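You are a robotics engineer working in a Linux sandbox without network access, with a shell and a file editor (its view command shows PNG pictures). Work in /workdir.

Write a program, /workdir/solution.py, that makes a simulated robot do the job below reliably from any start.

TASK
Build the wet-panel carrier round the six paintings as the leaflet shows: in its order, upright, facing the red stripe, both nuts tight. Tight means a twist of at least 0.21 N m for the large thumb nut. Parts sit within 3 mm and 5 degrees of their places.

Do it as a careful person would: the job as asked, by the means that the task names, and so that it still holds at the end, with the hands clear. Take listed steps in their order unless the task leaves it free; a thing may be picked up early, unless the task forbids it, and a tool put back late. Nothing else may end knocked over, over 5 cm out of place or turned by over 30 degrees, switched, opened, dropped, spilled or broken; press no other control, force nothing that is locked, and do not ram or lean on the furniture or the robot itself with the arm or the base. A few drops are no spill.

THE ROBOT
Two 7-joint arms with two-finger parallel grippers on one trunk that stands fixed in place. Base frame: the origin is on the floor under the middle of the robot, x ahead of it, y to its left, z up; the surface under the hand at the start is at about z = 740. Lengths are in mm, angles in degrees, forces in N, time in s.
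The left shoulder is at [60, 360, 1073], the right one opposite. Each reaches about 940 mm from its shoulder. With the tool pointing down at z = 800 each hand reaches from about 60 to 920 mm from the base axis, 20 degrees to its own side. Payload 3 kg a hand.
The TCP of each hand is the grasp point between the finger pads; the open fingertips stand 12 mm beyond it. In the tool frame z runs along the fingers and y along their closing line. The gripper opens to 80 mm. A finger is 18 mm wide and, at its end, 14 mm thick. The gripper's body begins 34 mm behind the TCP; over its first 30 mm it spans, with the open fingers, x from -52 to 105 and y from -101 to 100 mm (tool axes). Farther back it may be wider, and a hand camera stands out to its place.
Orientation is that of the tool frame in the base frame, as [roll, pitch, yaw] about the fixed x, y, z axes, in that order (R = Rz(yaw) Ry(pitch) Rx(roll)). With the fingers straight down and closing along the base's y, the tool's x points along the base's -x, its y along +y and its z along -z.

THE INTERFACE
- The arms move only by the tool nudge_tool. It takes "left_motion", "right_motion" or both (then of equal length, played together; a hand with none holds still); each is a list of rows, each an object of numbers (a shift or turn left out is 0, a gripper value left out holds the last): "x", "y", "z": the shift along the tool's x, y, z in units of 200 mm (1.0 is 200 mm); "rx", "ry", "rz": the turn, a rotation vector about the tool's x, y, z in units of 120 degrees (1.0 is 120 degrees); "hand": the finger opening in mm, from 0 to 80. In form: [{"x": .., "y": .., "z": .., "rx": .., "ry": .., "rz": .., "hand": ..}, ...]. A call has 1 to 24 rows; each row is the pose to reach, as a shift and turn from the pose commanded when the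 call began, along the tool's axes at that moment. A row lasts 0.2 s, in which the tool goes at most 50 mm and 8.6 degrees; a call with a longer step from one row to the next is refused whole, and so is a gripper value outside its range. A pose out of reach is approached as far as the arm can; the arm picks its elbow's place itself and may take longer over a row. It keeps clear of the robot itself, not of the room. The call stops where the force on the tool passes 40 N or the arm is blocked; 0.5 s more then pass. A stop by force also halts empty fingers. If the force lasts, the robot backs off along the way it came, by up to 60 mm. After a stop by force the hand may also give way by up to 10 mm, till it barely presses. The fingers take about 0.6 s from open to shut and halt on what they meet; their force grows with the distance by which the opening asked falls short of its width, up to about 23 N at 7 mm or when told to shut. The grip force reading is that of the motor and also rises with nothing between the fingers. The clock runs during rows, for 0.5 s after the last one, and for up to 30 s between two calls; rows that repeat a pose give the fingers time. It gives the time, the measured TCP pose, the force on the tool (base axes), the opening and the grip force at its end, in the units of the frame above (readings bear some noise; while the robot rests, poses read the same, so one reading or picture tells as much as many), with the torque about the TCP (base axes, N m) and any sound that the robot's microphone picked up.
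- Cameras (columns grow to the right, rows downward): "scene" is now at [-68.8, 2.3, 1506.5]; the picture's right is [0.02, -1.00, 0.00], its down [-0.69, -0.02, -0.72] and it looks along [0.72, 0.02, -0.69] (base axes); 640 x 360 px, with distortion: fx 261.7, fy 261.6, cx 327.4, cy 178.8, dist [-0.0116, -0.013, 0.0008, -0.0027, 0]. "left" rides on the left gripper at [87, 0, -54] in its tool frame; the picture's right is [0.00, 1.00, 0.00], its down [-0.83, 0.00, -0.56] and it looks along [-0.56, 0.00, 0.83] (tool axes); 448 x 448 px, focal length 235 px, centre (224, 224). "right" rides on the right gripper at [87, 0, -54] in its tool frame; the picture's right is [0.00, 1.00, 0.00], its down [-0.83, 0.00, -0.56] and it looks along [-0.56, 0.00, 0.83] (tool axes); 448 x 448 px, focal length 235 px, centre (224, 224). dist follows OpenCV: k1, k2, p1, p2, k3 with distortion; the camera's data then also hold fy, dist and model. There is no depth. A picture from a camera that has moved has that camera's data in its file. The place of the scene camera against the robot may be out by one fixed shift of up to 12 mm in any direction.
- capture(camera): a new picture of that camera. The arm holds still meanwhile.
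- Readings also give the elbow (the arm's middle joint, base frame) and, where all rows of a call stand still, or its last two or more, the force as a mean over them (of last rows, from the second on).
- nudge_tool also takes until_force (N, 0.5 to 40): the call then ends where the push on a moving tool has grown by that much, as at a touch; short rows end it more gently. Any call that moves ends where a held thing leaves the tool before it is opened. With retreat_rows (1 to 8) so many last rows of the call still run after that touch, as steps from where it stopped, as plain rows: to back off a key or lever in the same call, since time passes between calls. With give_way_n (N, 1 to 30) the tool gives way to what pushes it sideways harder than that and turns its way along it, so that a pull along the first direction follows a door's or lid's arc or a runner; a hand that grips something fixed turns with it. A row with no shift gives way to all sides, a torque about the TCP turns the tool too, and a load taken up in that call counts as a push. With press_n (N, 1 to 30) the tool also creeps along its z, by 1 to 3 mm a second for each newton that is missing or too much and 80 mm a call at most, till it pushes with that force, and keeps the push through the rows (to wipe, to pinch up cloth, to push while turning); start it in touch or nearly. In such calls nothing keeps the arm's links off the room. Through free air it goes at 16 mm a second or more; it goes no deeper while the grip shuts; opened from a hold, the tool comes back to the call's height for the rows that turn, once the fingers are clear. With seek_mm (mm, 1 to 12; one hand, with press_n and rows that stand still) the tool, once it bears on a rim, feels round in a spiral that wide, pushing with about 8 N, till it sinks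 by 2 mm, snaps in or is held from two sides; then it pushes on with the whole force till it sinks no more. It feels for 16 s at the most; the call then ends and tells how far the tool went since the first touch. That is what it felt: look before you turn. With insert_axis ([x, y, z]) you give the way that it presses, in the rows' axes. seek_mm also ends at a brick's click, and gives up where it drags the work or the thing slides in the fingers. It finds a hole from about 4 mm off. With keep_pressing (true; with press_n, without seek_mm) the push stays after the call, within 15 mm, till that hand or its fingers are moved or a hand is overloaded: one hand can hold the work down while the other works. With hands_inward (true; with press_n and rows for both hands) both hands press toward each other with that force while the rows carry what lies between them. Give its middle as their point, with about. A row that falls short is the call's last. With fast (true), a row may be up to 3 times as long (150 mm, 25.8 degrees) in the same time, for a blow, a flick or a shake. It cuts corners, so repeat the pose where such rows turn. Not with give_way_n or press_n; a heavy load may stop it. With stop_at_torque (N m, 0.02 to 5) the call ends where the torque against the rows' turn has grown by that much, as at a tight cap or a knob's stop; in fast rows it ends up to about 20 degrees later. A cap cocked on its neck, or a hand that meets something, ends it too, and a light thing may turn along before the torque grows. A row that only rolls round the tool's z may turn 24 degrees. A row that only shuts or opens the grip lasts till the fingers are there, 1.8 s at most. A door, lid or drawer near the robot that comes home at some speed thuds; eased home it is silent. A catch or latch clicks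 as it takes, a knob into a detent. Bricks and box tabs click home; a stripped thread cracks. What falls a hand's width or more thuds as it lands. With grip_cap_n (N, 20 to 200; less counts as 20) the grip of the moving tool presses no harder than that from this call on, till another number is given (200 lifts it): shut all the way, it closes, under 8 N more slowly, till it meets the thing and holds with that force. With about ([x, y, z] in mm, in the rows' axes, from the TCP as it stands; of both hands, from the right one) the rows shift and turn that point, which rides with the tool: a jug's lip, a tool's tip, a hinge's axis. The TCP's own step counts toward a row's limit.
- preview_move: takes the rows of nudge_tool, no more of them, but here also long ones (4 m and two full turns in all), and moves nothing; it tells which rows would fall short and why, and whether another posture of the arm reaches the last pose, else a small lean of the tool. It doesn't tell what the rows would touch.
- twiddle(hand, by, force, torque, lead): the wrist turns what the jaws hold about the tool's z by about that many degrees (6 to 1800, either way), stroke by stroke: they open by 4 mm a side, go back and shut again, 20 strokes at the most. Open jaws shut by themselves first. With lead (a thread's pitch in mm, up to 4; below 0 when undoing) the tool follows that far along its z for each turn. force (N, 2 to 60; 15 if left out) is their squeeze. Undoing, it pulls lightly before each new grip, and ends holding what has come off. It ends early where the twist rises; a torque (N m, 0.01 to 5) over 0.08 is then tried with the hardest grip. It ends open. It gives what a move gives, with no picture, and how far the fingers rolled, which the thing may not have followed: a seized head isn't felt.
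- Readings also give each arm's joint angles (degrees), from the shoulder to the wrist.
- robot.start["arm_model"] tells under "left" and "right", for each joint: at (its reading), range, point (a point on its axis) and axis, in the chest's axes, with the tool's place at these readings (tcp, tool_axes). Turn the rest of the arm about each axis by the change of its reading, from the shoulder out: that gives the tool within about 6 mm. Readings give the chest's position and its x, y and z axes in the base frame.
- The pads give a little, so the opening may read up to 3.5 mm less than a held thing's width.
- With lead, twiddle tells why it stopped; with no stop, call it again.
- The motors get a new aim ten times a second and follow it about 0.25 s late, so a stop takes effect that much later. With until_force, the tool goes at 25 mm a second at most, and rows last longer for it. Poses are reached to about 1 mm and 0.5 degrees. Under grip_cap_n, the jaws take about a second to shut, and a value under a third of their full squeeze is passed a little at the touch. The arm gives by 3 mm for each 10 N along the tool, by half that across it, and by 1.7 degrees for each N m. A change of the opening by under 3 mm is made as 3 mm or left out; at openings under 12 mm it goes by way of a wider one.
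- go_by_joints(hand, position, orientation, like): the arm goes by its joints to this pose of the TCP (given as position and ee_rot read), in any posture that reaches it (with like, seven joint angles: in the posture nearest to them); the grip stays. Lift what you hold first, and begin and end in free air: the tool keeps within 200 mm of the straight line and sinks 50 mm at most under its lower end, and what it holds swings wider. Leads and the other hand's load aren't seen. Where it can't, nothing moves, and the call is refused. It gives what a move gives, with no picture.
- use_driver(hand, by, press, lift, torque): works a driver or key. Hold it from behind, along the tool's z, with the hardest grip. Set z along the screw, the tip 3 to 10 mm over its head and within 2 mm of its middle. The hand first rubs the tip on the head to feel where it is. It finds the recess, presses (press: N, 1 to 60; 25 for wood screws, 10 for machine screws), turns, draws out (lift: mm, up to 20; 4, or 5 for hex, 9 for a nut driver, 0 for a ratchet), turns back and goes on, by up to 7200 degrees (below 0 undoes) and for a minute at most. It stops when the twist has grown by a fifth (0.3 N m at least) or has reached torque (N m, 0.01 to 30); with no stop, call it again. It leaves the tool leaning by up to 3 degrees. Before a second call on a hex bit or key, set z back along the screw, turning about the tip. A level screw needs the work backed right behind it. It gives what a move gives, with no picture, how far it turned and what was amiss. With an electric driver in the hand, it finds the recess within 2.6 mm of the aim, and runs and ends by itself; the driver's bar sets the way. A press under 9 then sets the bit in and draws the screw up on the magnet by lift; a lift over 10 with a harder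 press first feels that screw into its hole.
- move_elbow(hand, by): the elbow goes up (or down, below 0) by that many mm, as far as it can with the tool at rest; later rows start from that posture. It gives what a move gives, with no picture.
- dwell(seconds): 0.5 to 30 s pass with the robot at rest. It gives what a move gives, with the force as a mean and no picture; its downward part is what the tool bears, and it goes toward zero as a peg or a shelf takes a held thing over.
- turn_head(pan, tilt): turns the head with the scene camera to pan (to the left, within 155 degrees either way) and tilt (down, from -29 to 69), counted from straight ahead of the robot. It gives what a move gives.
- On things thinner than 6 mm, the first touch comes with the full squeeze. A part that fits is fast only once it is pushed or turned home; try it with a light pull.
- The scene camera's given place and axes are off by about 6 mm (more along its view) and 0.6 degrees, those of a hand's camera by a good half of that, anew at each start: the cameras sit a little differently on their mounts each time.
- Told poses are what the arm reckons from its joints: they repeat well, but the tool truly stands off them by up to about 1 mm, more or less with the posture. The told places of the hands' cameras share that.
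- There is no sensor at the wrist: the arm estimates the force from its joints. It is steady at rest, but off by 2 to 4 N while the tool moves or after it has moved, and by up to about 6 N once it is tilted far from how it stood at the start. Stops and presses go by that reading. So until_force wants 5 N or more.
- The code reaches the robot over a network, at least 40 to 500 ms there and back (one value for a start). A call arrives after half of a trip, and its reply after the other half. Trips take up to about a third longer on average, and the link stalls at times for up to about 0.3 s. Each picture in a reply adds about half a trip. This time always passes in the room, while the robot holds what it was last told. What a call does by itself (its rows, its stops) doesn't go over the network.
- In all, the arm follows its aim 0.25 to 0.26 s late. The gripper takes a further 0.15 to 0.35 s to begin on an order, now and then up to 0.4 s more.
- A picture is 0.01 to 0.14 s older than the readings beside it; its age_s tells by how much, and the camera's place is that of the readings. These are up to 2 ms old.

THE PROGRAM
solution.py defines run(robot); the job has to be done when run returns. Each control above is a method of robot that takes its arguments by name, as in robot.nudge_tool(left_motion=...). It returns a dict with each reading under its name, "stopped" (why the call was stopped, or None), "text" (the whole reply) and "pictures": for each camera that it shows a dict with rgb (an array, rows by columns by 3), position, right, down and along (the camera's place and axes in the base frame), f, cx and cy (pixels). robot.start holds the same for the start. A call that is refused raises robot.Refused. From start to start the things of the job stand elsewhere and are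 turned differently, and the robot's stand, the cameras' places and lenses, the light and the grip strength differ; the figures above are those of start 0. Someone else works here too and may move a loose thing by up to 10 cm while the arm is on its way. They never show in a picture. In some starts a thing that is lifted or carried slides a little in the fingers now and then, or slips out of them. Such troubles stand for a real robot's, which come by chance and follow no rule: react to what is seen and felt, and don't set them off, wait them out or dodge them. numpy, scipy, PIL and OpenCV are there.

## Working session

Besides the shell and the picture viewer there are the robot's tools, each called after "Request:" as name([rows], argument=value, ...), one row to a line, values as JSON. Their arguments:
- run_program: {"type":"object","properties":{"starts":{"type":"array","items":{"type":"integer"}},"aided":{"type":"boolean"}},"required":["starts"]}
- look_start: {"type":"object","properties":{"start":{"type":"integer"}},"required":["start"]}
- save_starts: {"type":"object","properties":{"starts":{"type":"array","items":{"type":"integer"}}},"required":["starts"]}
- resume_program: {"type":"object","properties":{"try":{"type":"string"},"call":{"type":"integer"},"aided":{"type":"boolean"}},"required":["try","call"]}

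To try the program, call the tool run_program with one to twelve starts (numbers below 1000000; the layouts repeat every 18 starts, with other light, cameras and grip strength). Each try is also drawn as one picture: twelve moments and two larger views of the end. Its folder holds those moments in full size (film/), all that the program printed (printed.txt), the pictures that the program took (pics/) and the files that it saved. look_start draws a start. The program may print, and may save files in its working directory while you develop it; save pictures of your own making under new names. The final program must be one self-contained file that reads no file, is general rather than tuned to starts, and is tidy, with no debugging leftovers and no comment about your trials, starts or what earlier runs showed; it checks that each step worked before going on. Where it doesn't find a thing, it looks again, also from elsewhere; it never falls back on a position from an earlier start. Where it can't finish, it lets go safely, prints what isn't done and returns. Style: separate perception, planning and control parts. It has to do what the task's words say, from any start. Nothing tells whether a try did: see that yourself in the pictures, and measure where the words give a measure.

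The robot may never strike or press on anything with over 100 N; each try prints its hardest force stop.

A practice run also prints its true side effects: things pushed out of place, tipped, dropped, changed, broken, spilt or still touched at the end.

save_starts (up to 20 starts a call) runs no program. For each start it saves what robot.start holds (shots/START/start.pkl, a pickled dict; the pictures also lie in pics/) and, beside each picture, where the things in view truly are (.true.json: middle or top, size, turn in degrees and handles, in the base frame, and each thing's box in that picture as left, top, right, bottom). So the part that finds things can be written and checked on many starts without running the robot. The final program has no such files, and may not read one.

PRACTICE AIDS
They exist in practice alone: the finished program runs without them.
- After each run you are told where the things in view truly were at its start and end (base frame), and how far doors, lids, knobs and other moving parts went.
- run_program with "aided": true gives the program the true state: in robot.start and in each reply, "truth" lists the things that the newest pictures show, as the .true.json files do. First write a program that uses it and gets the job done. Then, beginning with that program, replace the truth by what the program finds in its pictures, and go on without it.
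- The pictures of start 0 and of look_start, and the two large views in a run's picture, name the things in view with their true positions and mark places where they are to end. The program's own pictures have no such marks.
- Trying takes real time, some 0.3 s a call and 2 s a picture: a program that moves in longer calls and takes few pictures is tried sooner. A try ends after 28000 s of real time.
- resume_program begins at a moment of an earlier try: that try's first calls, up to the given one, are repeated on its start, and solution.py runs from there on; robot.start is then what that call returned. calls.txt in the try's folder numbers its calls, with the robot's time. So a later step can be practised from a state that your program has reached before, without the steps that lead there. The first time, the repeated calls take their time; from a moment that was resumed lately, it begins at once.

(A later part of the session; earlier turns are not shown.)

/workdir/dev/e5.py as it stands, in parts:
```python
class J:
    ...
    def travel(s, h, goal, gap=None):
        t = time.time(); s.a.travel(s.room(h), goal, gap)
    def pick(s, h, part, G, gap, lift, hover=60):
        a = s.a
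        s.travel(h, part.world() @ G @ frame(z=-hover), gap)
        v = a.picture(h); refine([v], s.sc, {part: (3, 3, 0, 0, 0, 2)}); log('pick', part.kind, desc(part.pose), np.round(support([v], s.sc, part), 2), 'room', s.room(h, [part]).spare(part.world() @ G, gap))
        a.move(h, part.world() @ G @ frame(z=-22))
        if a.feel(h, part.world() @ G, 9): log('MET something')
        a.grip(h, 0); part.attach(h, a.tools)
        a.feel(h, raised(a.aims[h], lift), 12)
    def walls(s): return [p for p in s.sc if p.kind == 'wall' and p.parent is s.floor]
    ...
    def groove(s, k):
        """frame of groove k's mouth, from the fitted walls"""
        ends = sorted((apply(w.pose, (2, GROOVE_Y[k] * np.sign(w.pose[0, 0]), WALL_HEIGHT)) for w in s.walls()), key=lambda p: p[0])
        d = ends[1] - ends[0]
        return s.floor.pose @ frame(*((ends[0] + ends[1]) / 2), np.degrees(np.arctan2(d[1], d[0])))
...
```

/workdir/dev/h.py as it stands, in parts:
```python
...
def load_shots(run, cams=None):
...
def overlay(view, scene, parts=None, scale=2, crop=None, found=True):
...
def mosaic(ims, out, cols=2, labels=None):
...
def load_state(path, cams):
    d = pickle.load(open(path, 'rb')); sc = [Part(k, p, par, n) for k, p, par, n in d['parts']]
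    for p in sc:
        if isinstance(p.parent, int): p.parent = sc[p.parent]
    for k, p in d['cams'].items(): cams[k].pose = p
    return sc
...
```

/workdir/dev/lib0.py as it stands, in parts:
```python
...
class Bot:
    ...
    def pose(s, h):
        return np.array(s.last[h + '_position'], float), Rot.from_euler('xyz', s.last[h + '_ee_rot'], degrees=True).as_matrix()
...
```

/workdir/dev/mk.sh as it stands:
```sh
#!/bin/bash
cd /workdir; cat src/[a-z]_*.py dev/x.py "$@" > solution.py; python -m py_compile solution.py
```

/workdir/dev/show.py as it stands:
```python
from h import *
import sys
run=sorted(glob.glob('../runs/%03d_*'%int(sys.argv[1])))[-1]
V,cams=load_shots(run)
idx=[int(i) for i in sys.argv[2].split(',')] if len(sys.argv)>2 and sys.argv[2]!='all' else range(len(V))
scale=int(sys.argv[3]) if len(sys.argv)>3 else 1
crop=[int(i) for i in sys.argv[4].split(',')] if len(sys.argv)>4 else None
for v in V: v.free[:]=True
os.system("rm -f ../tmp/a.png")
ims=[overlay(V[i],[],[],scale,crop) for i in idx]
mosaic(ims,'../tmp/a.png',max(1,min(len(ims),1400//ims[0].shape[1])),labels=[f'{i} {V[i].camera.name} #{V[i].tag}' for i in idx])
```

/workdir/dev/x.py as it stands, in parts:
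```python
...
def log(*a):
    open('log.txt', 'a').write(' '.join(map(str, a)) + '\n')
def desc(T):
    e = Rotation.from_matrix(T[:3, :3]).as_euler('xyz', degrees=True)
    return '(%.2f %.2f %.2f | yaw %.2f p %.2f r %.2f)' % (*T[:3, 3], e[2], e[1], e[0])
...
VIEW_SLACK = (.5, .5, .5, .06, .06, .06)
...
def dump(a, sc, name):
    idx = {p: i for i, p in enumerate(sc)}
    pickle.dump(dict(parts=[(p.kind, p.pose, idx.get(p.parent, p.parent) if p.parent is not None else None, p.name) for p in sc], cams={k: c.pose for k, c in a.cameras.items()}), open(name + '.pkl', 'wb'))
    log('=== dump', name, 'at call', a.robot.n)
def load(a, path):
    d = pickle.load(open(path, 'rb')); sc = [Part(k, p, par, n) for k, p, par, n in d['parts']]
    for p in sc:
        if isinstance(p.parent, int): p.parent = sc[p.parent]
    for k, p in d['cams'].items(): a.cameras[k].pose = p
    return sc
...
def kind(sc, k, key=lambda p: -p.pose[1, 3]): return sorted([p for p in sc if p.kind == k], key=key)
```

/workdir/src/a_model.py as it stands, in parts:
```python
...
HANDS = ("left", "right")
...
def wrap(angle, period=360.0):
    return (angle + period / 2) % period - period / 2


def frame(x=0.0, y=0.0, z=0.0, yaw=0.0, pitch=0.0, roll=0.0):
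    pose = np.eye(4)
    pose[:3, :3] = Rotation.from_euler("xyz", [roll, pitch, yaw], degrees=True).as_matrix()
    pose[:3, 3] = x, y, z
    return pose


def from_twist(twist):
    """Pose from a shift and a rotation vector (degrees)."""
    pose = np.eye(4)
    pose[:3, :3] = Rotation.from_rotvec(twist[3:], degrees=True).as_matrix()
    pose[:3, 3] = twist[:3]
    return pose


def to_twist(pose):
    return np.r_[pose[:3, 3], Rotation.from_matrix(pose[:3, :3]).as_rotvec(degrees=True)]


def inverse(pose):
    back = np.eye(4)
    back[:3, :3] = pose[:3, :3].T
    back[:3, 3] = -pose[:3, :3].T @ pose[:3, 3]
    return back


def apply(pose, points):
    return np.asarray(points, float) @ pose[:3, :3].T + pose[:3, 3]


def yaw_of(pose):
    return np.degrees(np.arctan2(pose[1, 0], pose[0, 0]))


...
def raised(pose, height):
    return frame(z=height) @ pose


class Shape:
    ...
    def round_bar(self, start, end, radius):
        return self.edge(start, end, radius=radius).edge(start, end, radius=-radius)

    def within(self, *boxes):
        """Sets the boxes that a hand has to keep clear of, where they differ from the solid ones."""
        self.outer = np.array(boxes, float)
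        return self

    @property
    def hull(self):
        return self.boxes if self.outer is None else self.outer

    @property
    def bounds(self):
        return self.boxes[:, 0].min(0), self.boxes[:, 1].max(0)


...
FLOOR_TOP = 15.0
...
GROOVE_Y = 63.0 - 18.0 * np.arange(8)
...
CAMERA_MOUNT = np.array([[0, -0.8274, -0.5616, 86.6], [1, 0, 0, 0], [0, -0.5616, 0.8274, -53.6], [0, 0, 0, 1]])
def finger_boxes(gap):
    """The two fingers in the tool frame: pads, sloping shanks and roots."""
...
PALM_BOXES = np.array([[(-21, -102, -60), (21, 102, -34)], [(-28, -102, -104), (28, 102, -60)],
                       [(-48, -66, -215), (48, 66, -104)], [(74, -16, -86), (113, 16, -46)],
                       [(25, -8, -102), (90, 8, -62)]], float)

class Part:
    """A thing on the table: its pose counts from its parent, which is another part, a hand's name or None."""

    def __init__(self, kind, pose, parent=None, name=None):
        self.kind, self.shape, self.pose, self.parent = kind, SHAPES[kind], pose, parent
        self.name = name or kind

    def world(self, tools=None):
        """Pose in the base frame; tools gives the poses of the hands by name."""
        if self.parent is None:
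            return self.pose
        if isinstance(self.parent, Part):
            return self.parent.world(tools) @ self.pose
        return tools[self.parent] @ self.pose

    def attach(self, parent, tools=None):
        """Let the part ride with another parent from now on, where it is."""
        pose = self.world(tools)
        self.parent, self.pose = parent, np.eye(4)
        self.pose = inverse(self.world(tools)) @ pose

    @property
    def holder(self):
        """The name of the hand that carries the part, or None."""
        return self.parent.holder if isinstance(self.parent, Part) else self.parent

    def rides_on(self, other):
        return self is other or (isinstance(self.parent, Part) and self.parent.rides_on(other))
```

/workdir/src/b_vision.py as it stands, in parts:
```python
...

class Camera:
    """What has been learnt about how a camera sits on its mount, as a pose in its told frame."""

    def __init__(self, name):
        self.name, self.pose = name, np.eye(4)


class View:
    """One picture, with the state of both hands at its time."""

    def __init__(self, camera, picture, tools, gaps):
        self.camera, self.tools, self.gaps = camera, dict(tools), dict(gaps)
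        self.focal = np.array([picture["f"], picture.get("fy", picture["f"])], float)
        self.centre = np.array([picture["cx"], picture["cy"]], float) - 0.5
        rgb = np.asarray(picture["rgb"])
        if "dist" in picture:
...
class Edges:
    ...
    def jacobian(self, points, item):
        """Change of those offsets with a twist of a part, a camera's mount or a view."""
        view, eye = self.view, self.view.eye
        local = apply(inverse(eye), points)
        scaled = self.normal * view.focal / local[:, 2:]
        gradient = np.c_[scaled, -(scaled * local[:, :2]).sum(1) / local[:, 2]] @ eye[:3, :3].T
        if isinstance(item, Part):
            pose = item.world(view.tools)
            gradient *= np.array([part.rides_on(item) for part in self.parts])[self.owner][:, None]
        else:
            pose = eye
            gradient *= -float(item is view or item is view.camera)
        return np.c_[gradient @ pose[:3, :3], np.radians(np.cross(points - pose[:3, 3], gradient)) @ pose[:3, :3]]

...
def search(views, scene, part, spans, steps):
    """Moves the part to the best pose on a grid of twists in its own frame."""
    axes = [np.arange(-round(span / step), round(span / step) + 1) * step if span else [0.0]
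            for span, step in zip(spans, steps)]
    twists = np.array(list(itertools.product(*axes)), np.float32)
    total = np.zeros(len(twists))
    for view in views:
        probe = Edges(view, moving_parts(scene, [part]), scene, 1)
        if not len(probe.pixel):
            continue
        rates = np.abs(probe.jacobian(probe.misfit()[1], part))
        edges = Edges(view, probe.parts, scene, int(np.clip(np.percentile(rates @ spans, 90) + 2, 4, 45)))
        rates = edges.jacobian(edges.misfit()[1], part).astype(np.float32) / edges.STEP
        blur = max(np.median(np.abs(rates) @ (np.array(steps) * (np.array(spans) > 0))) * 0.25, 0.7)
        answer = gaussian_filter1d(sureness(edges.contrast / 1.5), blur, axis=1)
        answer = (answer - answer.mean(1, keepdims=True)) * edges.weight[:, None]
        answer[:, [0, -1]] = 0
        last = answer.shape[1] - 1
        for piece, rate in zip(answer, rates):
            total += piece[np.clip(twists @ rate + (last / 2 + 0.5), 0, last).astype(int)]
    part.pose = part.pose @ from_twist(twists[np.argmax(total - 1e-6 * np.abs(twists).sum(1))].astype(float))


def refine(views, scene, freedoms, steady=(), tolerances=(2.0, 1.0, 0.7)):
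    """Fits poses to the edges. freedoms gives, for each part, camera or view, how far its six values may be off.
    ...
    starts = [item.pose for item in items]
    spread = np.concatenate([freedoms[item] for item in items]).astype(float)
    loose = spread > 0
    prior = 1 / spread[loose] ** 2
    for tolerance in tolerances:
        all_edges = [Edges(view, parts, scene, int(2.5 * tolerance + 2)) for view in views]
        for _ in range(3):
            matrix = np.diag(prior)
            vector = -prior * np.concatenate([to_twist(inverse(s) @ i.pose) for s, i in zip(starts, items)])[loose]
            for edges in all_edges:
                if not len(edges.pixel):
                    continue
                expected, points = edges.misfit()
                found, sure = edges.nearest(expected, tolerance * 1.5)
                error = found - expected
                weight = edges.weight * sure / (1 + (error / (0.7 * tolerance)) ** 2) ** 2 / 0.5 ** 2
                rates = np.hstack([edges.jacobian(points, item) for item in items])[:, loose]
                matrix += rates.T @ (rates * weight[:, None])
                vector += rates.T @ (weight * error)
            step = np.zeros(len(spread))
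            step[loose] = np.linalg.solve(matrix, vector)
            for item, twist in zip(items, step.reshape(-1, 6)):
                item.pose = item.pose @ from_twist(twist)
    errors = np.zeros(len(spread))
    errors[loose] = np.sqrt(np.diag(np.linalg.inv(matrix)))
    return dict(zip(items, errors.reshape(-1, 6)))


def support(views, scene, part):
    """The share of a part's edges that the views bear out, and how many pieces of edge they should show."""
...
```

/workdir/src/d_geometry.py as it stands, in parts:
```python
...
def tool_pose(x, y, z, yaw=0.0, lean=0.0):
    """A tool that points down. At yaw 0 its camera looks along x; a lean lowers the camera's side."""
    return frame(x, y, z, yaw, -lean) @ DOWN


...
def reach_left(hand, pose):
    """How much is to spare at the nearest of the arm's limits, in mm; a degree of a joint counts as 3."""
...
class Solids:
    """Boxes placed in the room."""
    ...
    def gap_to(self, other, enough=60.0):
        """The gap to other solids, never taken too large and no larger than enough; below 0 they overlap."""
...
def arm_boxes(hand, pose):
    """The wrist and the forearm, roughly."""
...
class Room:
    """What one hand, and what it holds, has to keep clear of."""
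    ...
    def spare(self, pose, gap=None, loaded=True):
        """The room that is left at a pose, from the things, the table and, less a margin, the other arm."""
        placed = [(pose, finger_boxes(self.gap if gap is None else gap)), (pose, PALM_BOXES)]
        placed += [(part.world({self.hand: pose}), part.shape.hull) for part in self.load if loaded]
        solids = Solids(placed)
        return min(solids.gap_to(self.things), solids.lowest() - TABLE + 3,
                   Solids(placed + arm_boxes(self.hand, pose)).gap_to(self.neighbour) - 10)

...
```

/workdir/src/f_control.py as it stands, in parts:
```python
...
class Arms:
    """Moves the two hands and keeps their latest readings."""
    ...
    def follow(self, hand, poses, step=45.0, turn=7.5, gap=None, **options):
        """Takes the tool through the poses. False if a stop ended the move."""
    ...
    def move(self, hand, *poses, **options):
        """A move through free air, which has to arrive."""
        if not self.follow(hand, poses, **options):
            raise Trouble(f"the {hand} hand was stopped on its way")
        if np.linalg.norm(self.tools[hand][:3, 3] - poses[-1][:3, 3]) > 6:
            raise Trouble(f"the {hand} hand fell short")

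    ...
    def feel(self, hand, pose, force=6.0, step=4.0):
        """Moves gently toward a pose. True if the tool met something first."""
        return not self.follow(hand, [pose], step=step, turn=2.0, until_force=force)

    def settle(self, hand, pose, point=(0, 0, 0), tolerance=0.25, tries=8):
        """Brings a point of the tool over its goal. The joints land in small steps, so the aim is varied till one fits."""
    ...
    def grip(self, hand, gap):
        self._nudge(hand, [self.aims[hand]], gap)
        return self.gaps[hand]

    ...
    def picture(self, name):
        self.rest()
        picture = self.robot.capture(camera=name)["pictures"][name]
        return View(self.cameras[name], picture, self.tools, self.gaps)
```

View /workdir/tmp/a.png

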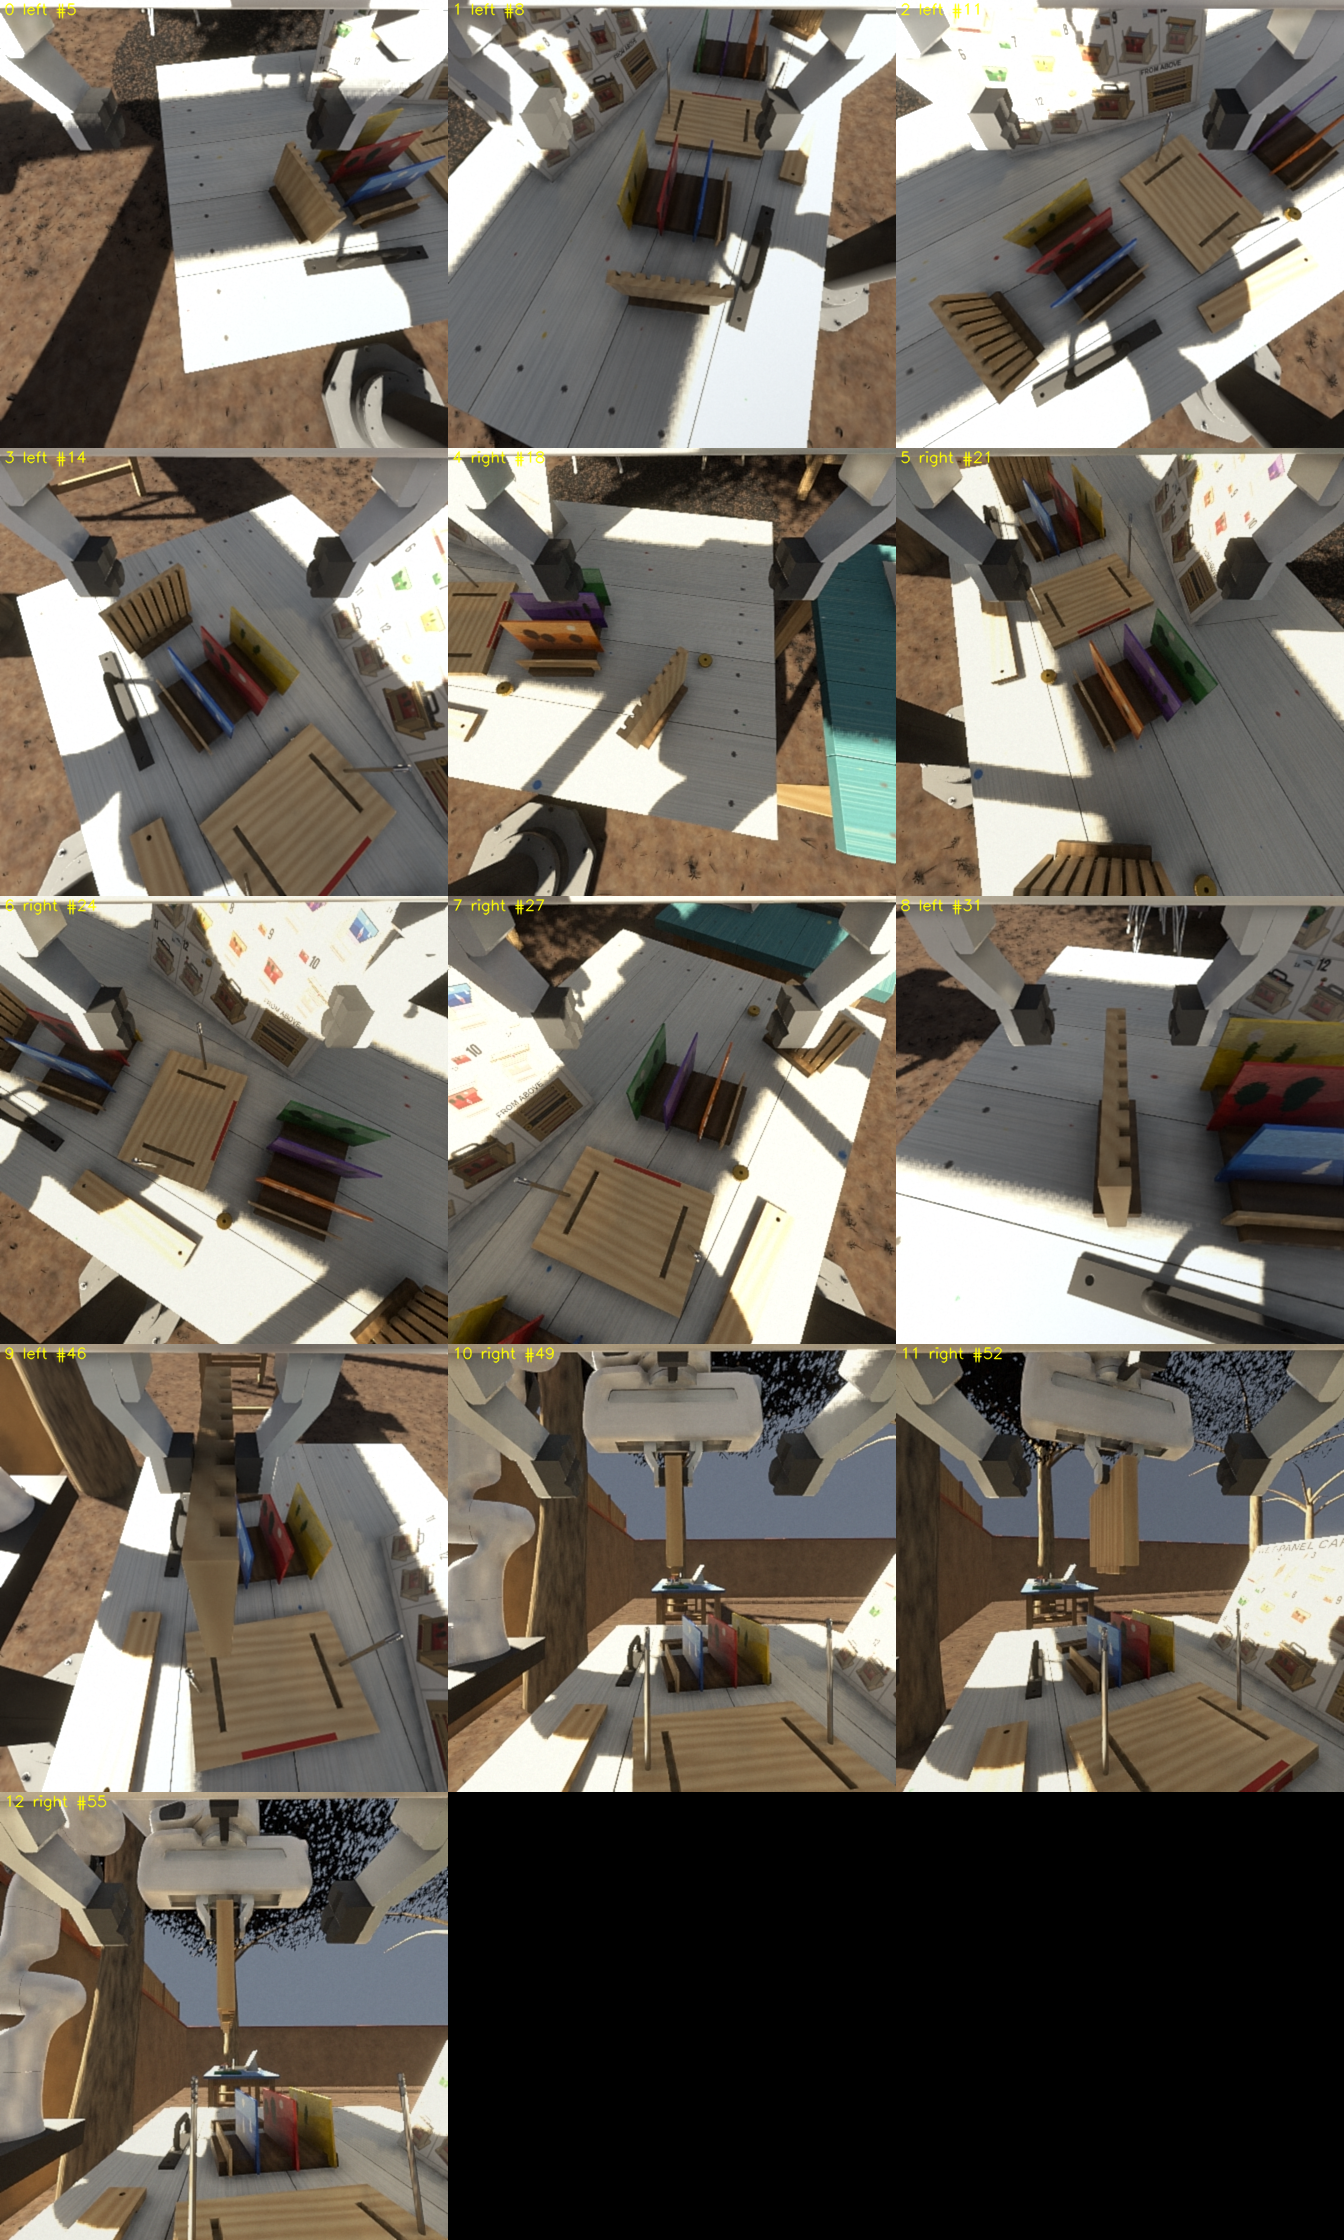

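```bash
cd /workdir; python - <<'E'
import re
p='src/a_model.py'; s=open(p).read()
s=s.replace('''class Part:
    """A thing on the table''','''class Posed:
    """Something whose pose can be fitted by twists about its own axes, or about its parent's if it is held."""

    held = False

    def shift(self, twist):
        self.pose = from_twist(twist) @ self.pose if self.held else self.pose @ from_twist(twist)

    def shift_since(self, pose):
        return to_twist(self.pose @ inverse(pose) if self.held else inverse(pose) @ self.pose)


class Part(Posed):
    """A thing on the table''')
s=s.replace('''    @property
    def holder(self):''','''    @property
    def held(self):
        return self.parent in HANDS

    @property
    def holder(self):''')
open(p,'w').write(s)
p='src/b_vision.py'; s=open(p).read()
s=s.replace('class Camera:','class Camera(Posed):').replace('class View:','class View(Posed):')
s=s.replace("            pose = item.world(view.tools)\n","            pose = view.tools[item.parent] if item.held else item.world(view.tools)\n")
s=s.replace("part.pose = part.pose @ from_twist(twists[np.argmax(total - 1e-6 * np.abs(twists).sum(1))].astype(float))","part.shift(twists[np.argmax(total - 1e-6 * np.abs(twists).sum(1))].astype(float))")
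s=s.replace("[to_twist(inverse(s) @ i.pose) for s, i in zip(starts, items)]","[item.shift_since(start) for start, item in zip(starts, items)]")
s=s.replace("item.pose = item.pose @ from_twist(twist)","item.shift(twist)")
open(p,'w').write(s)
E
cat > dev/e8.py <<'E'
def tr(a, name):
    for t in a.robot.last.get('truth', []):
        if name in t['name']: log('   truth', t['centre'], t['yaw'], t['tilt'], t['foot_top_z'])
def own(s, h, part, tag=''):
    v = s.a.picture(h); before = part.pose
    fr = {part: (2, .2, 2, .5, 2, .5), s.floor: (1.5, 1.5, 0, 0, 0, .7), **{w: (.4, .3, .1, .1, .3, .1) for w in s.walls()}, v: VIEW_SLACK}
    err = refine([v], s.sc, fr, tolerances=(2.5, 1.5, 1, .7))
    log('own', tag, part.shift_since(before), err[part], np.round(support([v], s.sc, part), 2), 'floor', desc(s.floor.pose), [np.round(support([v], s.sc, w), 2) for w in s.walls()])
    return v
def insert(s, h, part, k, depth, o=None, ex=0, ey=0):
    a = s.a
    H = part.shape.bounds[1][2]
    flip = frame(yaw=0 if abs(wrap(yaw_of(part.world(a.tools)) - yaw_of(s.floor.pose))) < 90 else 180)
    near = np.sign(apply(inverse(part.pose), CAMERA_MOUNT[:3, 3])[0])
    def goal(up, dx, tilt):
        return s.groove(k) @ flip @ frame(near * (75 + dx + ex), ey, up) @ frame(pitch=near * tilt) @ frame(-near * 75) @ inverse(part.pose)
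    corner = lambda: apply(part.pose, (near * 75, 0, 0))
    a.move(h, goal(5, -2.3, 3.5), step=15); own(s, h, part, 'above')
    a.settle(h, goal(2.5, -2.3, 3.5), corner(), 0.35, 5)
    off = inverse(goal(2.5, -2.3, 3.5)) @ a.tools[h]
    log('met', a.feel(h, raised(a.aims[h], -8), 7, 1.5)); own(s, h, part, 'corner in')
    if o: a.picture(o)
    log('met', not a.follow(h, [goal(-5.5, 1.2, 3.5), goal(-5.5, 1.2, 0)], step=1.5, turn=.7, until_force=7)); own(s, h, part, 'level')
    if o: a.picture(o)
    log('met', not a.follow(h, [goal(-9, 0, 0), goal(-depth, 0, 0)], step=4, until_force=7)); own(s, h, part, 'down')
    if o: a.picture(o)
    a.grip(h, 12); part.parent, part.pose = s.floor, frame(0, GROOVE_Y[k], FLOOR_TOP) @ flip
    if o: a.picture(o)
    a.picture(h)
    a.move(h, raised(a.aims[h], 900 - min(a.aims[h][2, 3], 870)))
def test(robot):
    a = Arms(robot); sc = load(a, '/workdir/runs/018_start3/s5.pkl'); j = J(a, sc)
    g = [p for p in sc if p.parent == 'left'][0]; h, o = 'left', 'right'
    room = j.room(h, [g])
    log([(d, round(room.spare(raised(a.tools[h], -6 - d), 12), 1)) for d in range(40, 110, 6)])
    insert(j, h, g, 7, 62, o); dump(a, sc, 's6')
    p = [q for q in kind(sc, 'painting', lambda p: p.pose[0, 3]) if p.pose[1, 3] > 0][0]
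    G = frame(yaw=180) @ tool_pose(0, 0, 96, 0)
    if reach_left(h, p.pose @ G) < 0: G = tool_pose(0, 0, 96)
    j.pick(h, p, G, 24, 22); v = a.picture(h)
    goal = lambda f: j.groove(2) @ frame(0, 0, 20, f) @ inverse(p.pose)
    f = max((0, 180), key=lambda f: reach_left(h, goal(f)))
    j.travel(h, goal(f)); dump(a, sc, 's7')
    insert(j, h, p, 2, 91, o); dump(a, sc, 's8')
E
dev/mk.sh dev/e5.py dev/e8.py; grep -n "" runs/018_start3/calls.txt | sed -n '112,118p' | cut -c1-150
```

```text
112:112 162.8 s capture
113:113 163.9 s dwell
114:114 164.0 s capture
115:115 165.0 s nudge_tool
116:116 166.8 s nudge_tool
117:117 167.9 s dwell
118:118 167.9 s capture
```

Request:
resume_program(try="018_start3", call=114, aided=true)

```text
start 3: the program crashed; ended at 187 s after 26 calls; force stops 0; side effects: none; picture: runs/019_start3/film.png
truly, at the start (base frame, mm): carrier floor middle [631.0, 11.0, 816.0], turned 9.0 degrees; grooved end wall middle [589.0, 406.0, 805.0], turned -77.0 degrees; plywood guard middle [553.0, 224.0, 763.0], turned -81.0 degrees; grooved end wall middle [513.0, -439.0, 805.0], turned 66.0 degrees; plywood guard middle [567.0, -238.0, 763.0], turned -81.0 degrees; landscape painting middle [666.0, -222.0, 795.0], turned -81.0 degrees; landscape painting middle [593.0, 230.0, 795.0], turned -81.0 degrees; landscape painting middle [725.0, -213.0, 795.0], turned -81.0 degrees; landscape painting middle [712.0, 248.0, 795.0], turned -81.0 degrees; landscape painting middle [607.0, -232.0, 795.0], turned -81.0 degrees; landscape painting middle [652.0, 239.0, 795.0], turned -81.0 degrees; clamping bar middle [433.0, -4.0, 746.0], turned -92.0 degrees; carrying handle middle [471.0, 300.0, 767.0], turned 88.0 degrees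; large thumb nut middle [508.0, -143.0, 747.0], turned 0.0 degrees; large thumb nut middle [629.0, -510.0, 747.0], turned 38.0 degrees; slotted drying block middle [633.0, 236.0, 750.0], turned -81.0 degrees
truly, at the end (base frame, mm): carrier floor middle [631.0, 11.0, 816.0], turned 9.0 degrees; grooved end wall middle [708.0, 23.0, 804.0], turned -171.0 degrees; plywood guard middle [641.0, -52.0, 773.0], turned 9.0 degrees; grooved end wall middle [554.0, -2.0, 804.0], turned 9.0 degrees; plywood guard middle [567.0, -238.0, 763.0], turned -81.0 degrees; landscape painting middle [666.0, -222.0, 795.0], turned -81.0 degrees; landscape painting middle [725.0, -213.0, 795.0], turned -81.0 degrees; landscape painting middle [711.0, 248.0, 795.0], turned -81.0 degrees; landscape painting middle [607.0, -232.0, 795.0], turned -81.0 degrees; landscape painting middle [652.0, 239.0, 795.0], turned -81.0 degrees; clamping bar middle [433.0, -4.0, 746.0], turned -92.0 degrees; large thumb nut middle [508.0, -143.0, 747.0], turned 0.0 degrees; large thumb nut middle [629.0, -510.0, 747.0], turned 38.0 degrees; slotted drying block middle [646.0, -225.0, 750.0], turned -81.0 degrees; leaflet middle [941.0, 54.0, 873.0], turned -102.0 degrees; slotted drying block middle [632.0, 236.0, 750.0], turned -81.0 degrees
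Traceback (most recent call last):
  File "solution.py", line 980, in run
    try: test(Spy(robot))
         ~~~~^^^^^^^^^^^^
  File "solution.py", line 1062, in test
    p = [q for q in kind(sc, 'painting', lambda p: p.pose[0, 3]) if p.pose[1, 3] > 0][0]
                                                                    ^
UnboundLocalError: cannot access local variable 'p' where it is not associated with a value
```

```bash
cd /workdir; cut -c1-330 runs/019_start3/log.txt | grep -v capture; cd dev; cat > ov.py <<'E'
from h import *
import sys
# ov.py RUN STATE idx scale crop
run=sorted(glob.glob('../runs/%03d_*'%int(sys.argv[1])))[-1]
V,cams=load_shots(run); sc=load_state(sys.argv[2],cams)
idx=[int(i) for i in sys.argv[3].split(',')]
scale=int(sys.argv[4]); crop=[int(i) for i in sys.argv[5].split(',')] if len(sys.argv)>5 else None
ims=[overlay(V[i],sc,None,scale,crop) for i in idx]
mosaic(ims,'../tmp/a.png',max(1,min(len(ims),1400//ims[0].shape[1])),labels=[f'{i} {V[i].camera.name} #{V[i].tag}' for i in idx])
E
python show.py 19 all 1
```

```text
[(40, np.float64(6.7)), (46, np.float64(11.9)), (52, np.float64(17.1)), (58, np.float64(22.3)), (64, np.float64(22.1)), (70, np.float64(16.5)), (76, np.float64(10.9)), (82, np.float64(5.2)), (88, np.float64(-0.4)), (94, np.float64(-3.4)), (100, np.float64(-3.4)), (106, np.float64(-3.4))]
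  #1 nudge l 1  [641.4, -51.2, 904.9] [179.0, -16.5, 9.3] F [-1.3, -0.3, -1.2] M [0.06, -0.28, 0.08] gap 3.5 q [  72   42  -40   98   23   38 -145] t 165.0 
own above [ 0.84  0.03  0.1  -0.06  0.04  0.16] [0.67 0.19 1.81 0.36 1.78 0.26] [ 0.61 12.98] floor (631.73 10.73 740.00 | yaw 8.99 p 0.00 r 0.00) [array([ 0.69, 47.61]), array([  0.89, 143.58])]
  #4 nudge l 1  [640.3, -51.7, 902.6] [179.1, -16.4, 9.3] F [-1.0, 0.7, -1.9] M [-0.07, -0.33, 0.08] gap 3.5 q [  72   43  -40   98   23   37 -145] t 167.0 
  #5 nudge l 1  [640.4, -50.6, 903.9] [179.1, -16.4, 9.3] F [-0.7, -0.6, -1.0] M [-0.01, -0.26, 0.07] gap 3.5 q [  72   42  -40   98   23   37 -145] t 167.8 
  #6 nudge l 6 {'until_force': 7} [640.5, -50.7, 895.4] [179.1, -16.4, 9.3] F [0.2, 1.0, 2.3] M [-0.06, -0.16, -0.04] gap 3.5 q [  71   43  -39   98   23   36 -145] t 169.6 
met False
own corner in [ 0.14  0.06  0.5  -0.04 -0.65  0.04] [0.68 0.19 1.62 0.26 1.6  0.17] [ 0.73 13.02] floor (631.78 10.99 740.00 | yaw 9.00 p 0.00 r 0.00) [array([ 0.64, 45.6 ]), array([  0.92, 124.1 ])]
  #11 nudge l 9 {'until_force': 7} [641.4, -50.9, 890.4] [179.5, -20.5, 9.5] F [-1.6, -1.8, -1.7] M [0.25, -0.3, -0.09] gap 3.5 q [  75   45  -42  100   23   32 -144] t 174.4 
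met False
own level [-0.47  0.05 -0.3  -0.07 -0.12 -0.11] [0.68 0.19 1.82 0.33 1.79 0.19] [ 0.72 12.69] floor (632.23 10.90 740.00 | yaw 9.09 p 0.00 r 0.00) [array([ 0.63, 59.05]), array([  0.93, 101.89])]
  #16 nudge l 15 {'until_force': 7} [641.6, -51.0, 833.4] [179.7, -20.8, 9.4] F [-1.4, 1.4, -0.2] M [-0.09, -0.3, -0.03] gap 3.5 q [  71   50  -38   99   24   27 -143] t 180.4 
met False
own down [-0.09  0.03  0.21 -0.23  0.02  0.08] [1.99 0.19 1.87 0.31 1.88 0.24] [ 0.72 11.2 ] floor (631.99 10.84 740.00 | yaw 9.33 p 0.00 r 0.00) [array([ 0.82, 74.23]), array([ 0.84, 43.  ])]
  #21 nudge l 1  [641.6, -51.1, 833.7] [179.7, -20.8, 9.4] F [-1.3, 1.4, 0.1] M [-0.09, -0.29, -0.02] gap 12.5 q [  71   50  -38   99   24   27 -143] t 184.0 
  #26 nudge l 2  [641.7, -50.9, 899.9] [179.8, -20.7, 9.4] F [0.1, 0.6, -0.9] M [-0.03, -0.01, -0.03] gap 12.5 q [  75   44  -43  100   22   33 -143] t 187.4 
=== dump s6 at call 26
```

View /workdir/tmp/a.png

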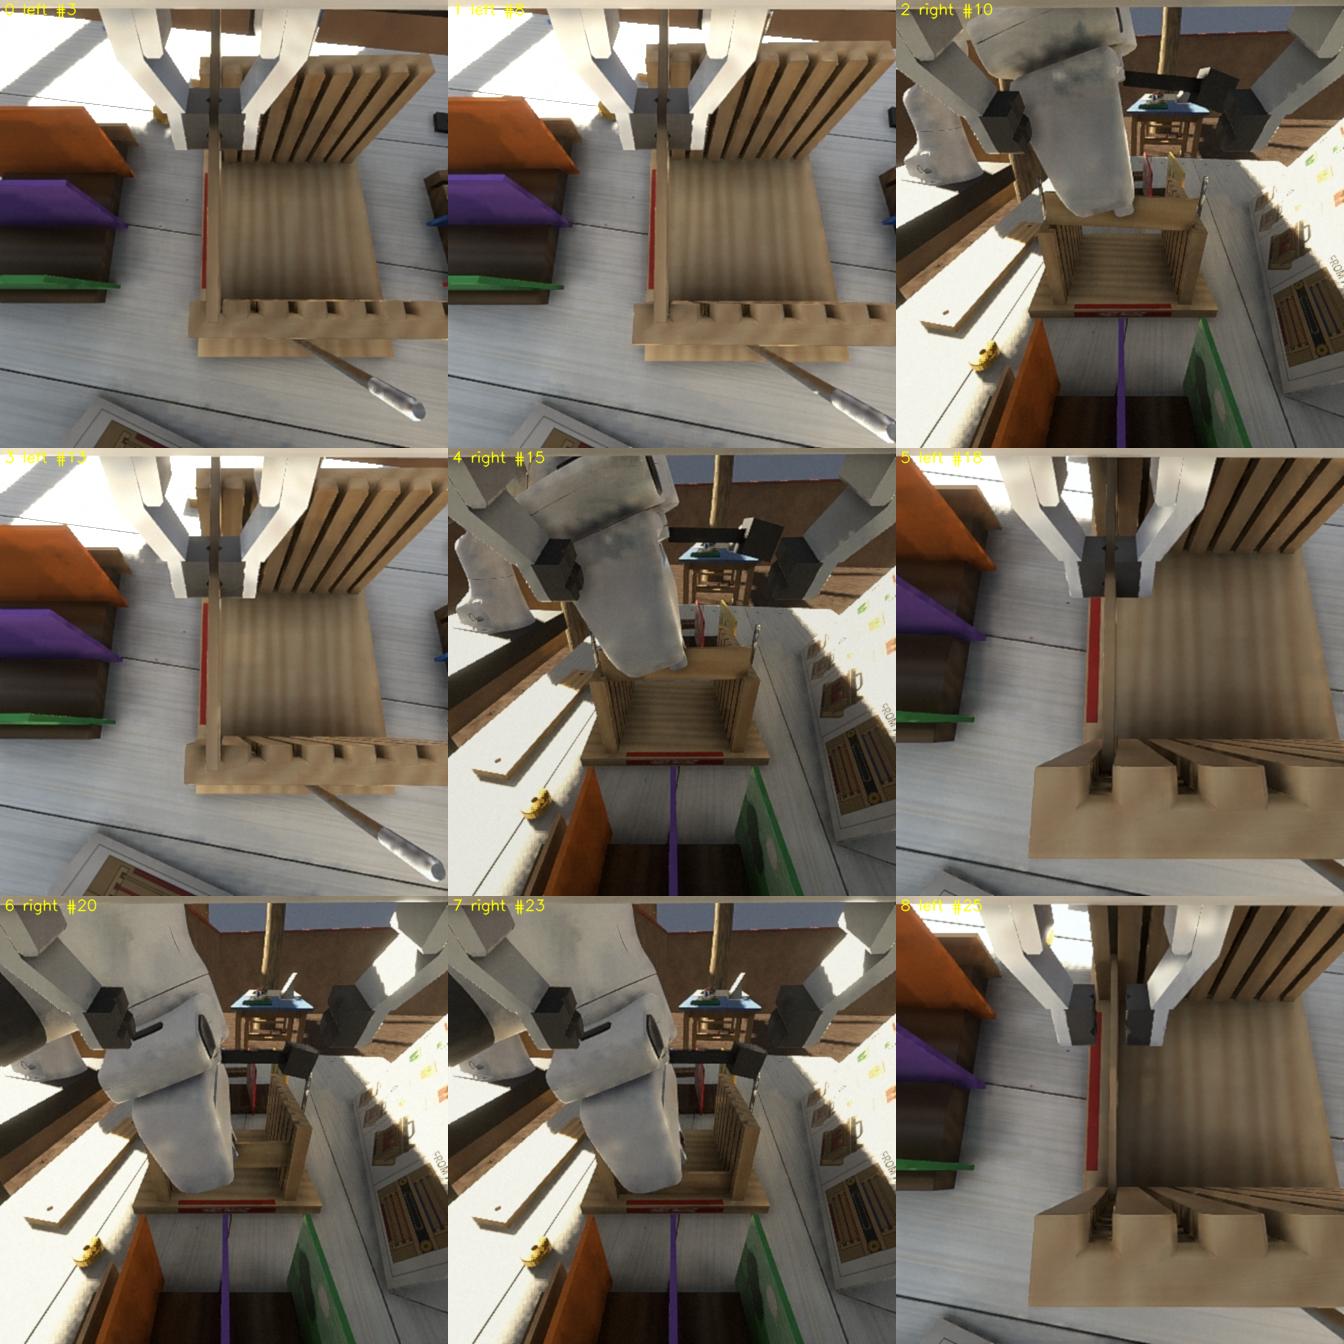

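```bash
cd /workdir; python - <<'E'
s=open('dev/e8.py').read()
s=s[:s.index('def test(')]
open('dev/e8.py','w').write(s)
E
cat > dev/e9.py <<'E'
def test(robot):
    a = Arms(robot); sc = load(a, '/workdir/runs/019_start3/s6.pkl'); j = J(a, sc); s = j
    h, o = 'left', 'right'
    p = [q for q in kind(sc, 'painting', lambda p: p.pose[0, 3]) if q.pose[1, 3] > 0][0]
    G = frame(yaw=180) @ tool_pose(0, 0, 96, 0)
    if reach_left(h, p.pose @ G) < 0: G = tool_pose(0, 0, 96)
    j.pick(h, p, G, 24, 22); own(j, h, p, 'lifted')
    goal = lambda f: j.groove(2) @ frame(0, 0, 20, f) @ inverse(p.pose)
    f = max((0, 180), key=lambda f: reach_left(h, goal(f)))
    j.travel(h, goal(f)); own(j, h, p, 'arrived'); dump(a, sc, 's7')
    part = p; k = 2; flip = frame(yaw=f); near = np.sign(apply(inverse(part.pose), CAMERA_MOUNT[:3, 3])[0])
    for ex, ey, yw in ((0, 0, 0), (2, 0, 0), (-2, 0, 0), (0, .8, 0), (0, -.8, 0), (0, 1.4, 0), (0, -1.4, 0), (0, 0, 1.2), (0, 0, -1.2), (0, 2.2, 0), (0, 0, 2)):
        log('=========== TRY', ex, ey, yw)
        def goal(up, dx, tilt):
            return s.groove(k) @ flip @ frame(near * (75 + dx + ex), ey, up, yw) @ frame(pitch=near * tilt) @ frame(-near * 75) @ inverse(part.pose)
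        corner = lambda: apply(part.pose, (near * 75, 0, 0))
        a.move(h, goal(5, -2.3, 3.5), step=15); own(s, h, part, 'above')
        a.settle(h, goal(2.5, -2.3, 3.5), corner(), 0.3, 5); log('at', desc(inverse(s.groove(k) @ flip) @ part.world(a.tools) @ frame(near * 75)))
        log('met', a.feel(h, raised(a.aims[h], -8), 7, 1.5))
        log('met', not a.follow(h, [goal(-5.5, 1.2, 3.5), goal(-5.5, 1.2, 0)], step=1.5, turn=.7, until_force=7)); own(s, h, part, 'level'); a.picture(o); tr(a, 'painting')
        a.move(h, raised(a.aims[h], 14), step=8)
E
dev/mk.sh dev/e5.py dev/e8.py dev/e9.py
```

```text
(no output)
```

Request:
resume_program(try="019_start3", call=140, aided=true)

```text
start 3: the program crashed; ended at 187 s after 0 calls; force stops 0; side effects: none; picture: runs/020_start3/film.png
truly, at the start (base frame, mm): carrier floor middle [631.0, 11.0, 816.0], turned 9.0 degrees; grooved end wall middle [589.0, 406.0, 805.0], turned -77.0 degrees; plywood guard middle [553.0, 224.0, 763.0], turned -81.0 degrees; grooved end wall middle [513.0, -439.0, 805.0], turned 66.0 degrees; plywood guard middle [567.0, -238.0, 763.0], turned -81.0 degrees; landscape painting middle [666.0, -222.0, 795.0], turned -81.0 degrees; landscape painting middle [593.0, 230.0, 795.0], turned -81.0 degrees; landscape painting middle [725.0, -213.0, 795.0], turned -81.0 degrees; landscape painting middle [712.0, 248.0, 795.0], turned -81.0 degrees; landscape painting middle [607.0, -232.0, 795.0], turned -81.0 degrees; landscape painting middle [652.0, 239.0, 795.0], turned -81.0 degrees; clamping bar middle [433.0, -4.0, 746.0], turned -92.0 degrees; carrying handle middle [471.0, 300.0, 767.0], turned 88.0 degrees; large thumb nut middle [508.0,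 -143.0, 747.0], turned 0.0 degrees; large thumb nut middle [629.0, -510.0, 747.0], turned 38.0 degrees; slotted drying block middle [633.0, 236.0, 750.0], turned -81.0 degrees
truly, at the end (base frame, mm): carrier floor middle [631.0, 11.0, 816.0], turned 9.0 degrees; grooved end wall middle [708.0, 23.0, 804.0], turned -171.0 degrees; plywood guard middle [641.0, -52.0, 773.0], turned 9.0 degrees; grooved end wall middle [554.0, -2.0, 804.0], turned 9.0 degrees; plywood guard middle [567.0, -238.0, 763.0], turned -81.0 degrees; landscape painting middle [666.0, -222.0, 795.0], turned -81.0 degrees; landscape painting middle [593.0, 230.0, 795.0], turned -81.0 degrees; landscape painting middle [725.0, -213.0, 795.0], turned -81.0 degrees; landscape painting middle [711.0, 248.0, 795.0], turned -81.0 degrees; landscape painting middle [607.0, -232.0, 795.0], turned -81.0 degrees; landscape painting middle [652.0, 239.0, 795.0], turned -81.0 degrees; clamping bar middle [433.0, -4.0, 746.0], turned -92.0 degrees; carrying handle middle [472.0, 297.0, 767.0], turned 88.0 degrees; large thumb nut middle [508.0, -143.0, 747.0], turned 0.0 degrees; large thumb nut middle [629.0, -510.0, 747.0], turned 38.0 degrees; slotted drying block middle [646.0, -225.0, 750.0], turned -81.0 degrees
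Traceback (most recent call last):
  File "solution.py", line 980, in run
    try: test(Spy(robot))
         ~~~~^^^^^^^^^^^^
  File "solution.py", line 1062, in test
    j.pick(h, p, G, 24, 22); own(j, h, p, 'lifted')
    ~~~~~~^^^^^^^^^^^^^^^^^
  File "solution.py", line 990, in pick
    s.travel(h, part.world() @ G @ frame(z=-hover), gap)
    ~~~~~~~~^^^^^^^^^^^^^^^^^^^^^^^^^^^^^^^^^^^^^^^^^^^^
  File "solution.py", line 987, in travel
    t = time.time(); s.a.travel(s.room(h), goal, gap)
                     ~~~~~~~~~~^^^^^^^^^^^^^^^^^^^^^^
  File "solution.py", line 869, in travel
    raise Trouble(f"the {hand} hand has no clear way")
<run_path>.Trouble: the left hand has no clear way
```

```bash
cd /workdir; grep -v -e capture -e truth runs/020_start3/log.txt | sed -e 's/ q \[.*\] t / t /' -e 's/floor (.*//' | grep -v "nudge l 1  " | cut -c1-200; cd dev; python - <<'E'
from h import *
V,cams=load_shots('../runs/020_start3')
for v in V:
    if v.camera.name=='right': print(v.tag,[(t['centre'],t['yaw'],t['tilt']) for t in v.truth if (t['name']=='landscape painting' and t['centre'][2]>830) or t['name'] in('carrier floor','grooved end wall')])
E
```

```text
grep: runs/020_start3/log.txt: No such file or directory
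```

```bash
cd /workdir/dev; python - <<'E'
from h import *
V,cams=load_shots('../runs/019_start3'); sc=load_state('../runs/019_start3/s6.pkl',cams)
v=V[-1]; tools=dict(v.tools); tools['left']=frame(641.7,-50.9,899.9,9.4,-20.7,179.8)
room=Room('left',sc,tools,{'left':12,'right':80})
print(desc(tools['right']))
for z in range(0,300,40):
    p=raised(tools['left'],z); placed=[(p,finger_boxes(12)),(p,PALM_BOXES)]
    print(z,room.spare(p),Solids(placed).gap_to(room.things),Solids(placed+arm_boxes('left',p)).gap_to(room.neighbour))
E
```

```text
(657.7 -161.1 981.6 | yaw -80.90 p 23.80 r 179.90)
0 -13.860949214407562 57.74820757613161 -3.8609492144075617
40 -8.723194744807465 60.0 1.276805255192535
80 -6.141378045173113 60.0 3.858621954826887
120 -2.5511389446744914 60.0 7.448861055325509
160 -2.607300474317327 60.0 7.392699525682673
200 -3.1720634145170976 60.0 6.827936585482902
240 -3.3026757757202603 60.0 6.69732422427974
280 -3.0253181875773834 60.0 6.974681812422617
```

```bash
cd /workdir; sed -i "s/    h, o = 'left', 'right'/    h, o = 'left', 'right'; a.move(o, frame(8, -60, 0) @ a.aims[o])/" dev/e9.py; dev/mk.sh dev/e5.py dev/e8.py dev/e9.py
cat > dev/lg.sh <<'E'
#!/bin/bash
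f=$(ls -d /workdir/runs/$(printf %03d $1)_* | tail -1)
grep -v -e capture -e "   truth" $f/log.txt | sed -e 's/ q \[.*\] t / t /'
E
chmod +x dev/lg.sh
```

```text
(no output)
```

Request:
resume_program(try="019_start3", call=140, aided=true)

```text
start 3: the program ran to its end; ended at 357 s after 169 calls; force stops 0; side effects: pc blue is still touched; picture: runs/021_start3/film.png
truly, at the start (base frame, mm): carrier floor middle [631.0, 11.0, 816.0], turned 9.0 degrees; grooved end wall middle [589.0, 406.0, 805.0], turned -77.0 degrees; plywood guard middle [553.0, 224.0, 763.0], turned -81.0 degrees; grooved end wall middle [513.0, -439.0, 805.0], turned 66.0 degrees; plywood guard middle [567.0, -238.0, 763.0], turned -81.0 degrees; landscape painting middle [666.0, -222.0, 795.0], turned -81.0 degrees; landscape painting middle [593.0, 230.0, 795.0], turned -81.0 degrees; landscape painting middle [725.0, -213.0, 795.0], turned -81.0 degrees; landscape painting middle [712.0, 248.0, 795.0], turned -81.0 degrees; landscape painting middle [607.0, -232.0, 795.0], turned -81.0 degrees; landscape painting middle [652.0, 239.0, 795.0], turned -81.0 degrees; clamping bar middle [433.0, -4.0, 746.0], turned -92.0 degrees; carrying handle middle [471.0, 300.0, 767.0], turned 88.0 degrees; large thumb nut middle [508.0, -143.0, 747.0], turned 0.0 degrees; large thumb nut middle [629.0, -510.0, 747.0], turned 38.0 degrees; slotted drying block middle [633.0, 236.0, 750.0], turned -81.0 degrees
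truly, at the end (base frame, mm): carrier floor middle [631.0, 11.0, 816.0], turned 9.0 degrees; grooved end wall middle [708.0, 22.0, 804.0], turned -171.0 degrees; plywood guard middle [641.0, -52.0, 773.0], turned 9.0 degrees; grooved end wall middle [554.0, -1.0, 805.0], turned 9.0 degrees; plywood guard middle [567.0, -238.0, 763.0], turned -81.0 degrees; landscape painting middle [666.0, -222.0, 795.0], turned -81.0 degrees; landscape painting middle [627.0, 35.0, 923.0], turned 11.0 degrees; landscape painting middle [725.0, -213.0, 795.0], turned -81.0 degrees; landscape painting middle [711.0, 248.0, 795.0], turned -81.0 degrees; landscape painting middle [607.0, -232.0, 795.0], turned -81.0 degrees; landscape painting middle [652.0, 239.0, 795.0], turned -81.0 degrees; clamping bar middle [433.0, -4.0, 746.0], turned -92.0 degrees; carrying handle middle [472.0, 297.0, 767.0], turned 88.0 degrees; large thumb nut middle [508.0, -143.0, 747.0], turned 0.0 degrees; large thumb nut middle [629.0, -510.0, 747.0], turned 38.0 degrees; slotted drying block middle [646.0, -225.0, 750.0], turned -81.0 degrees
```

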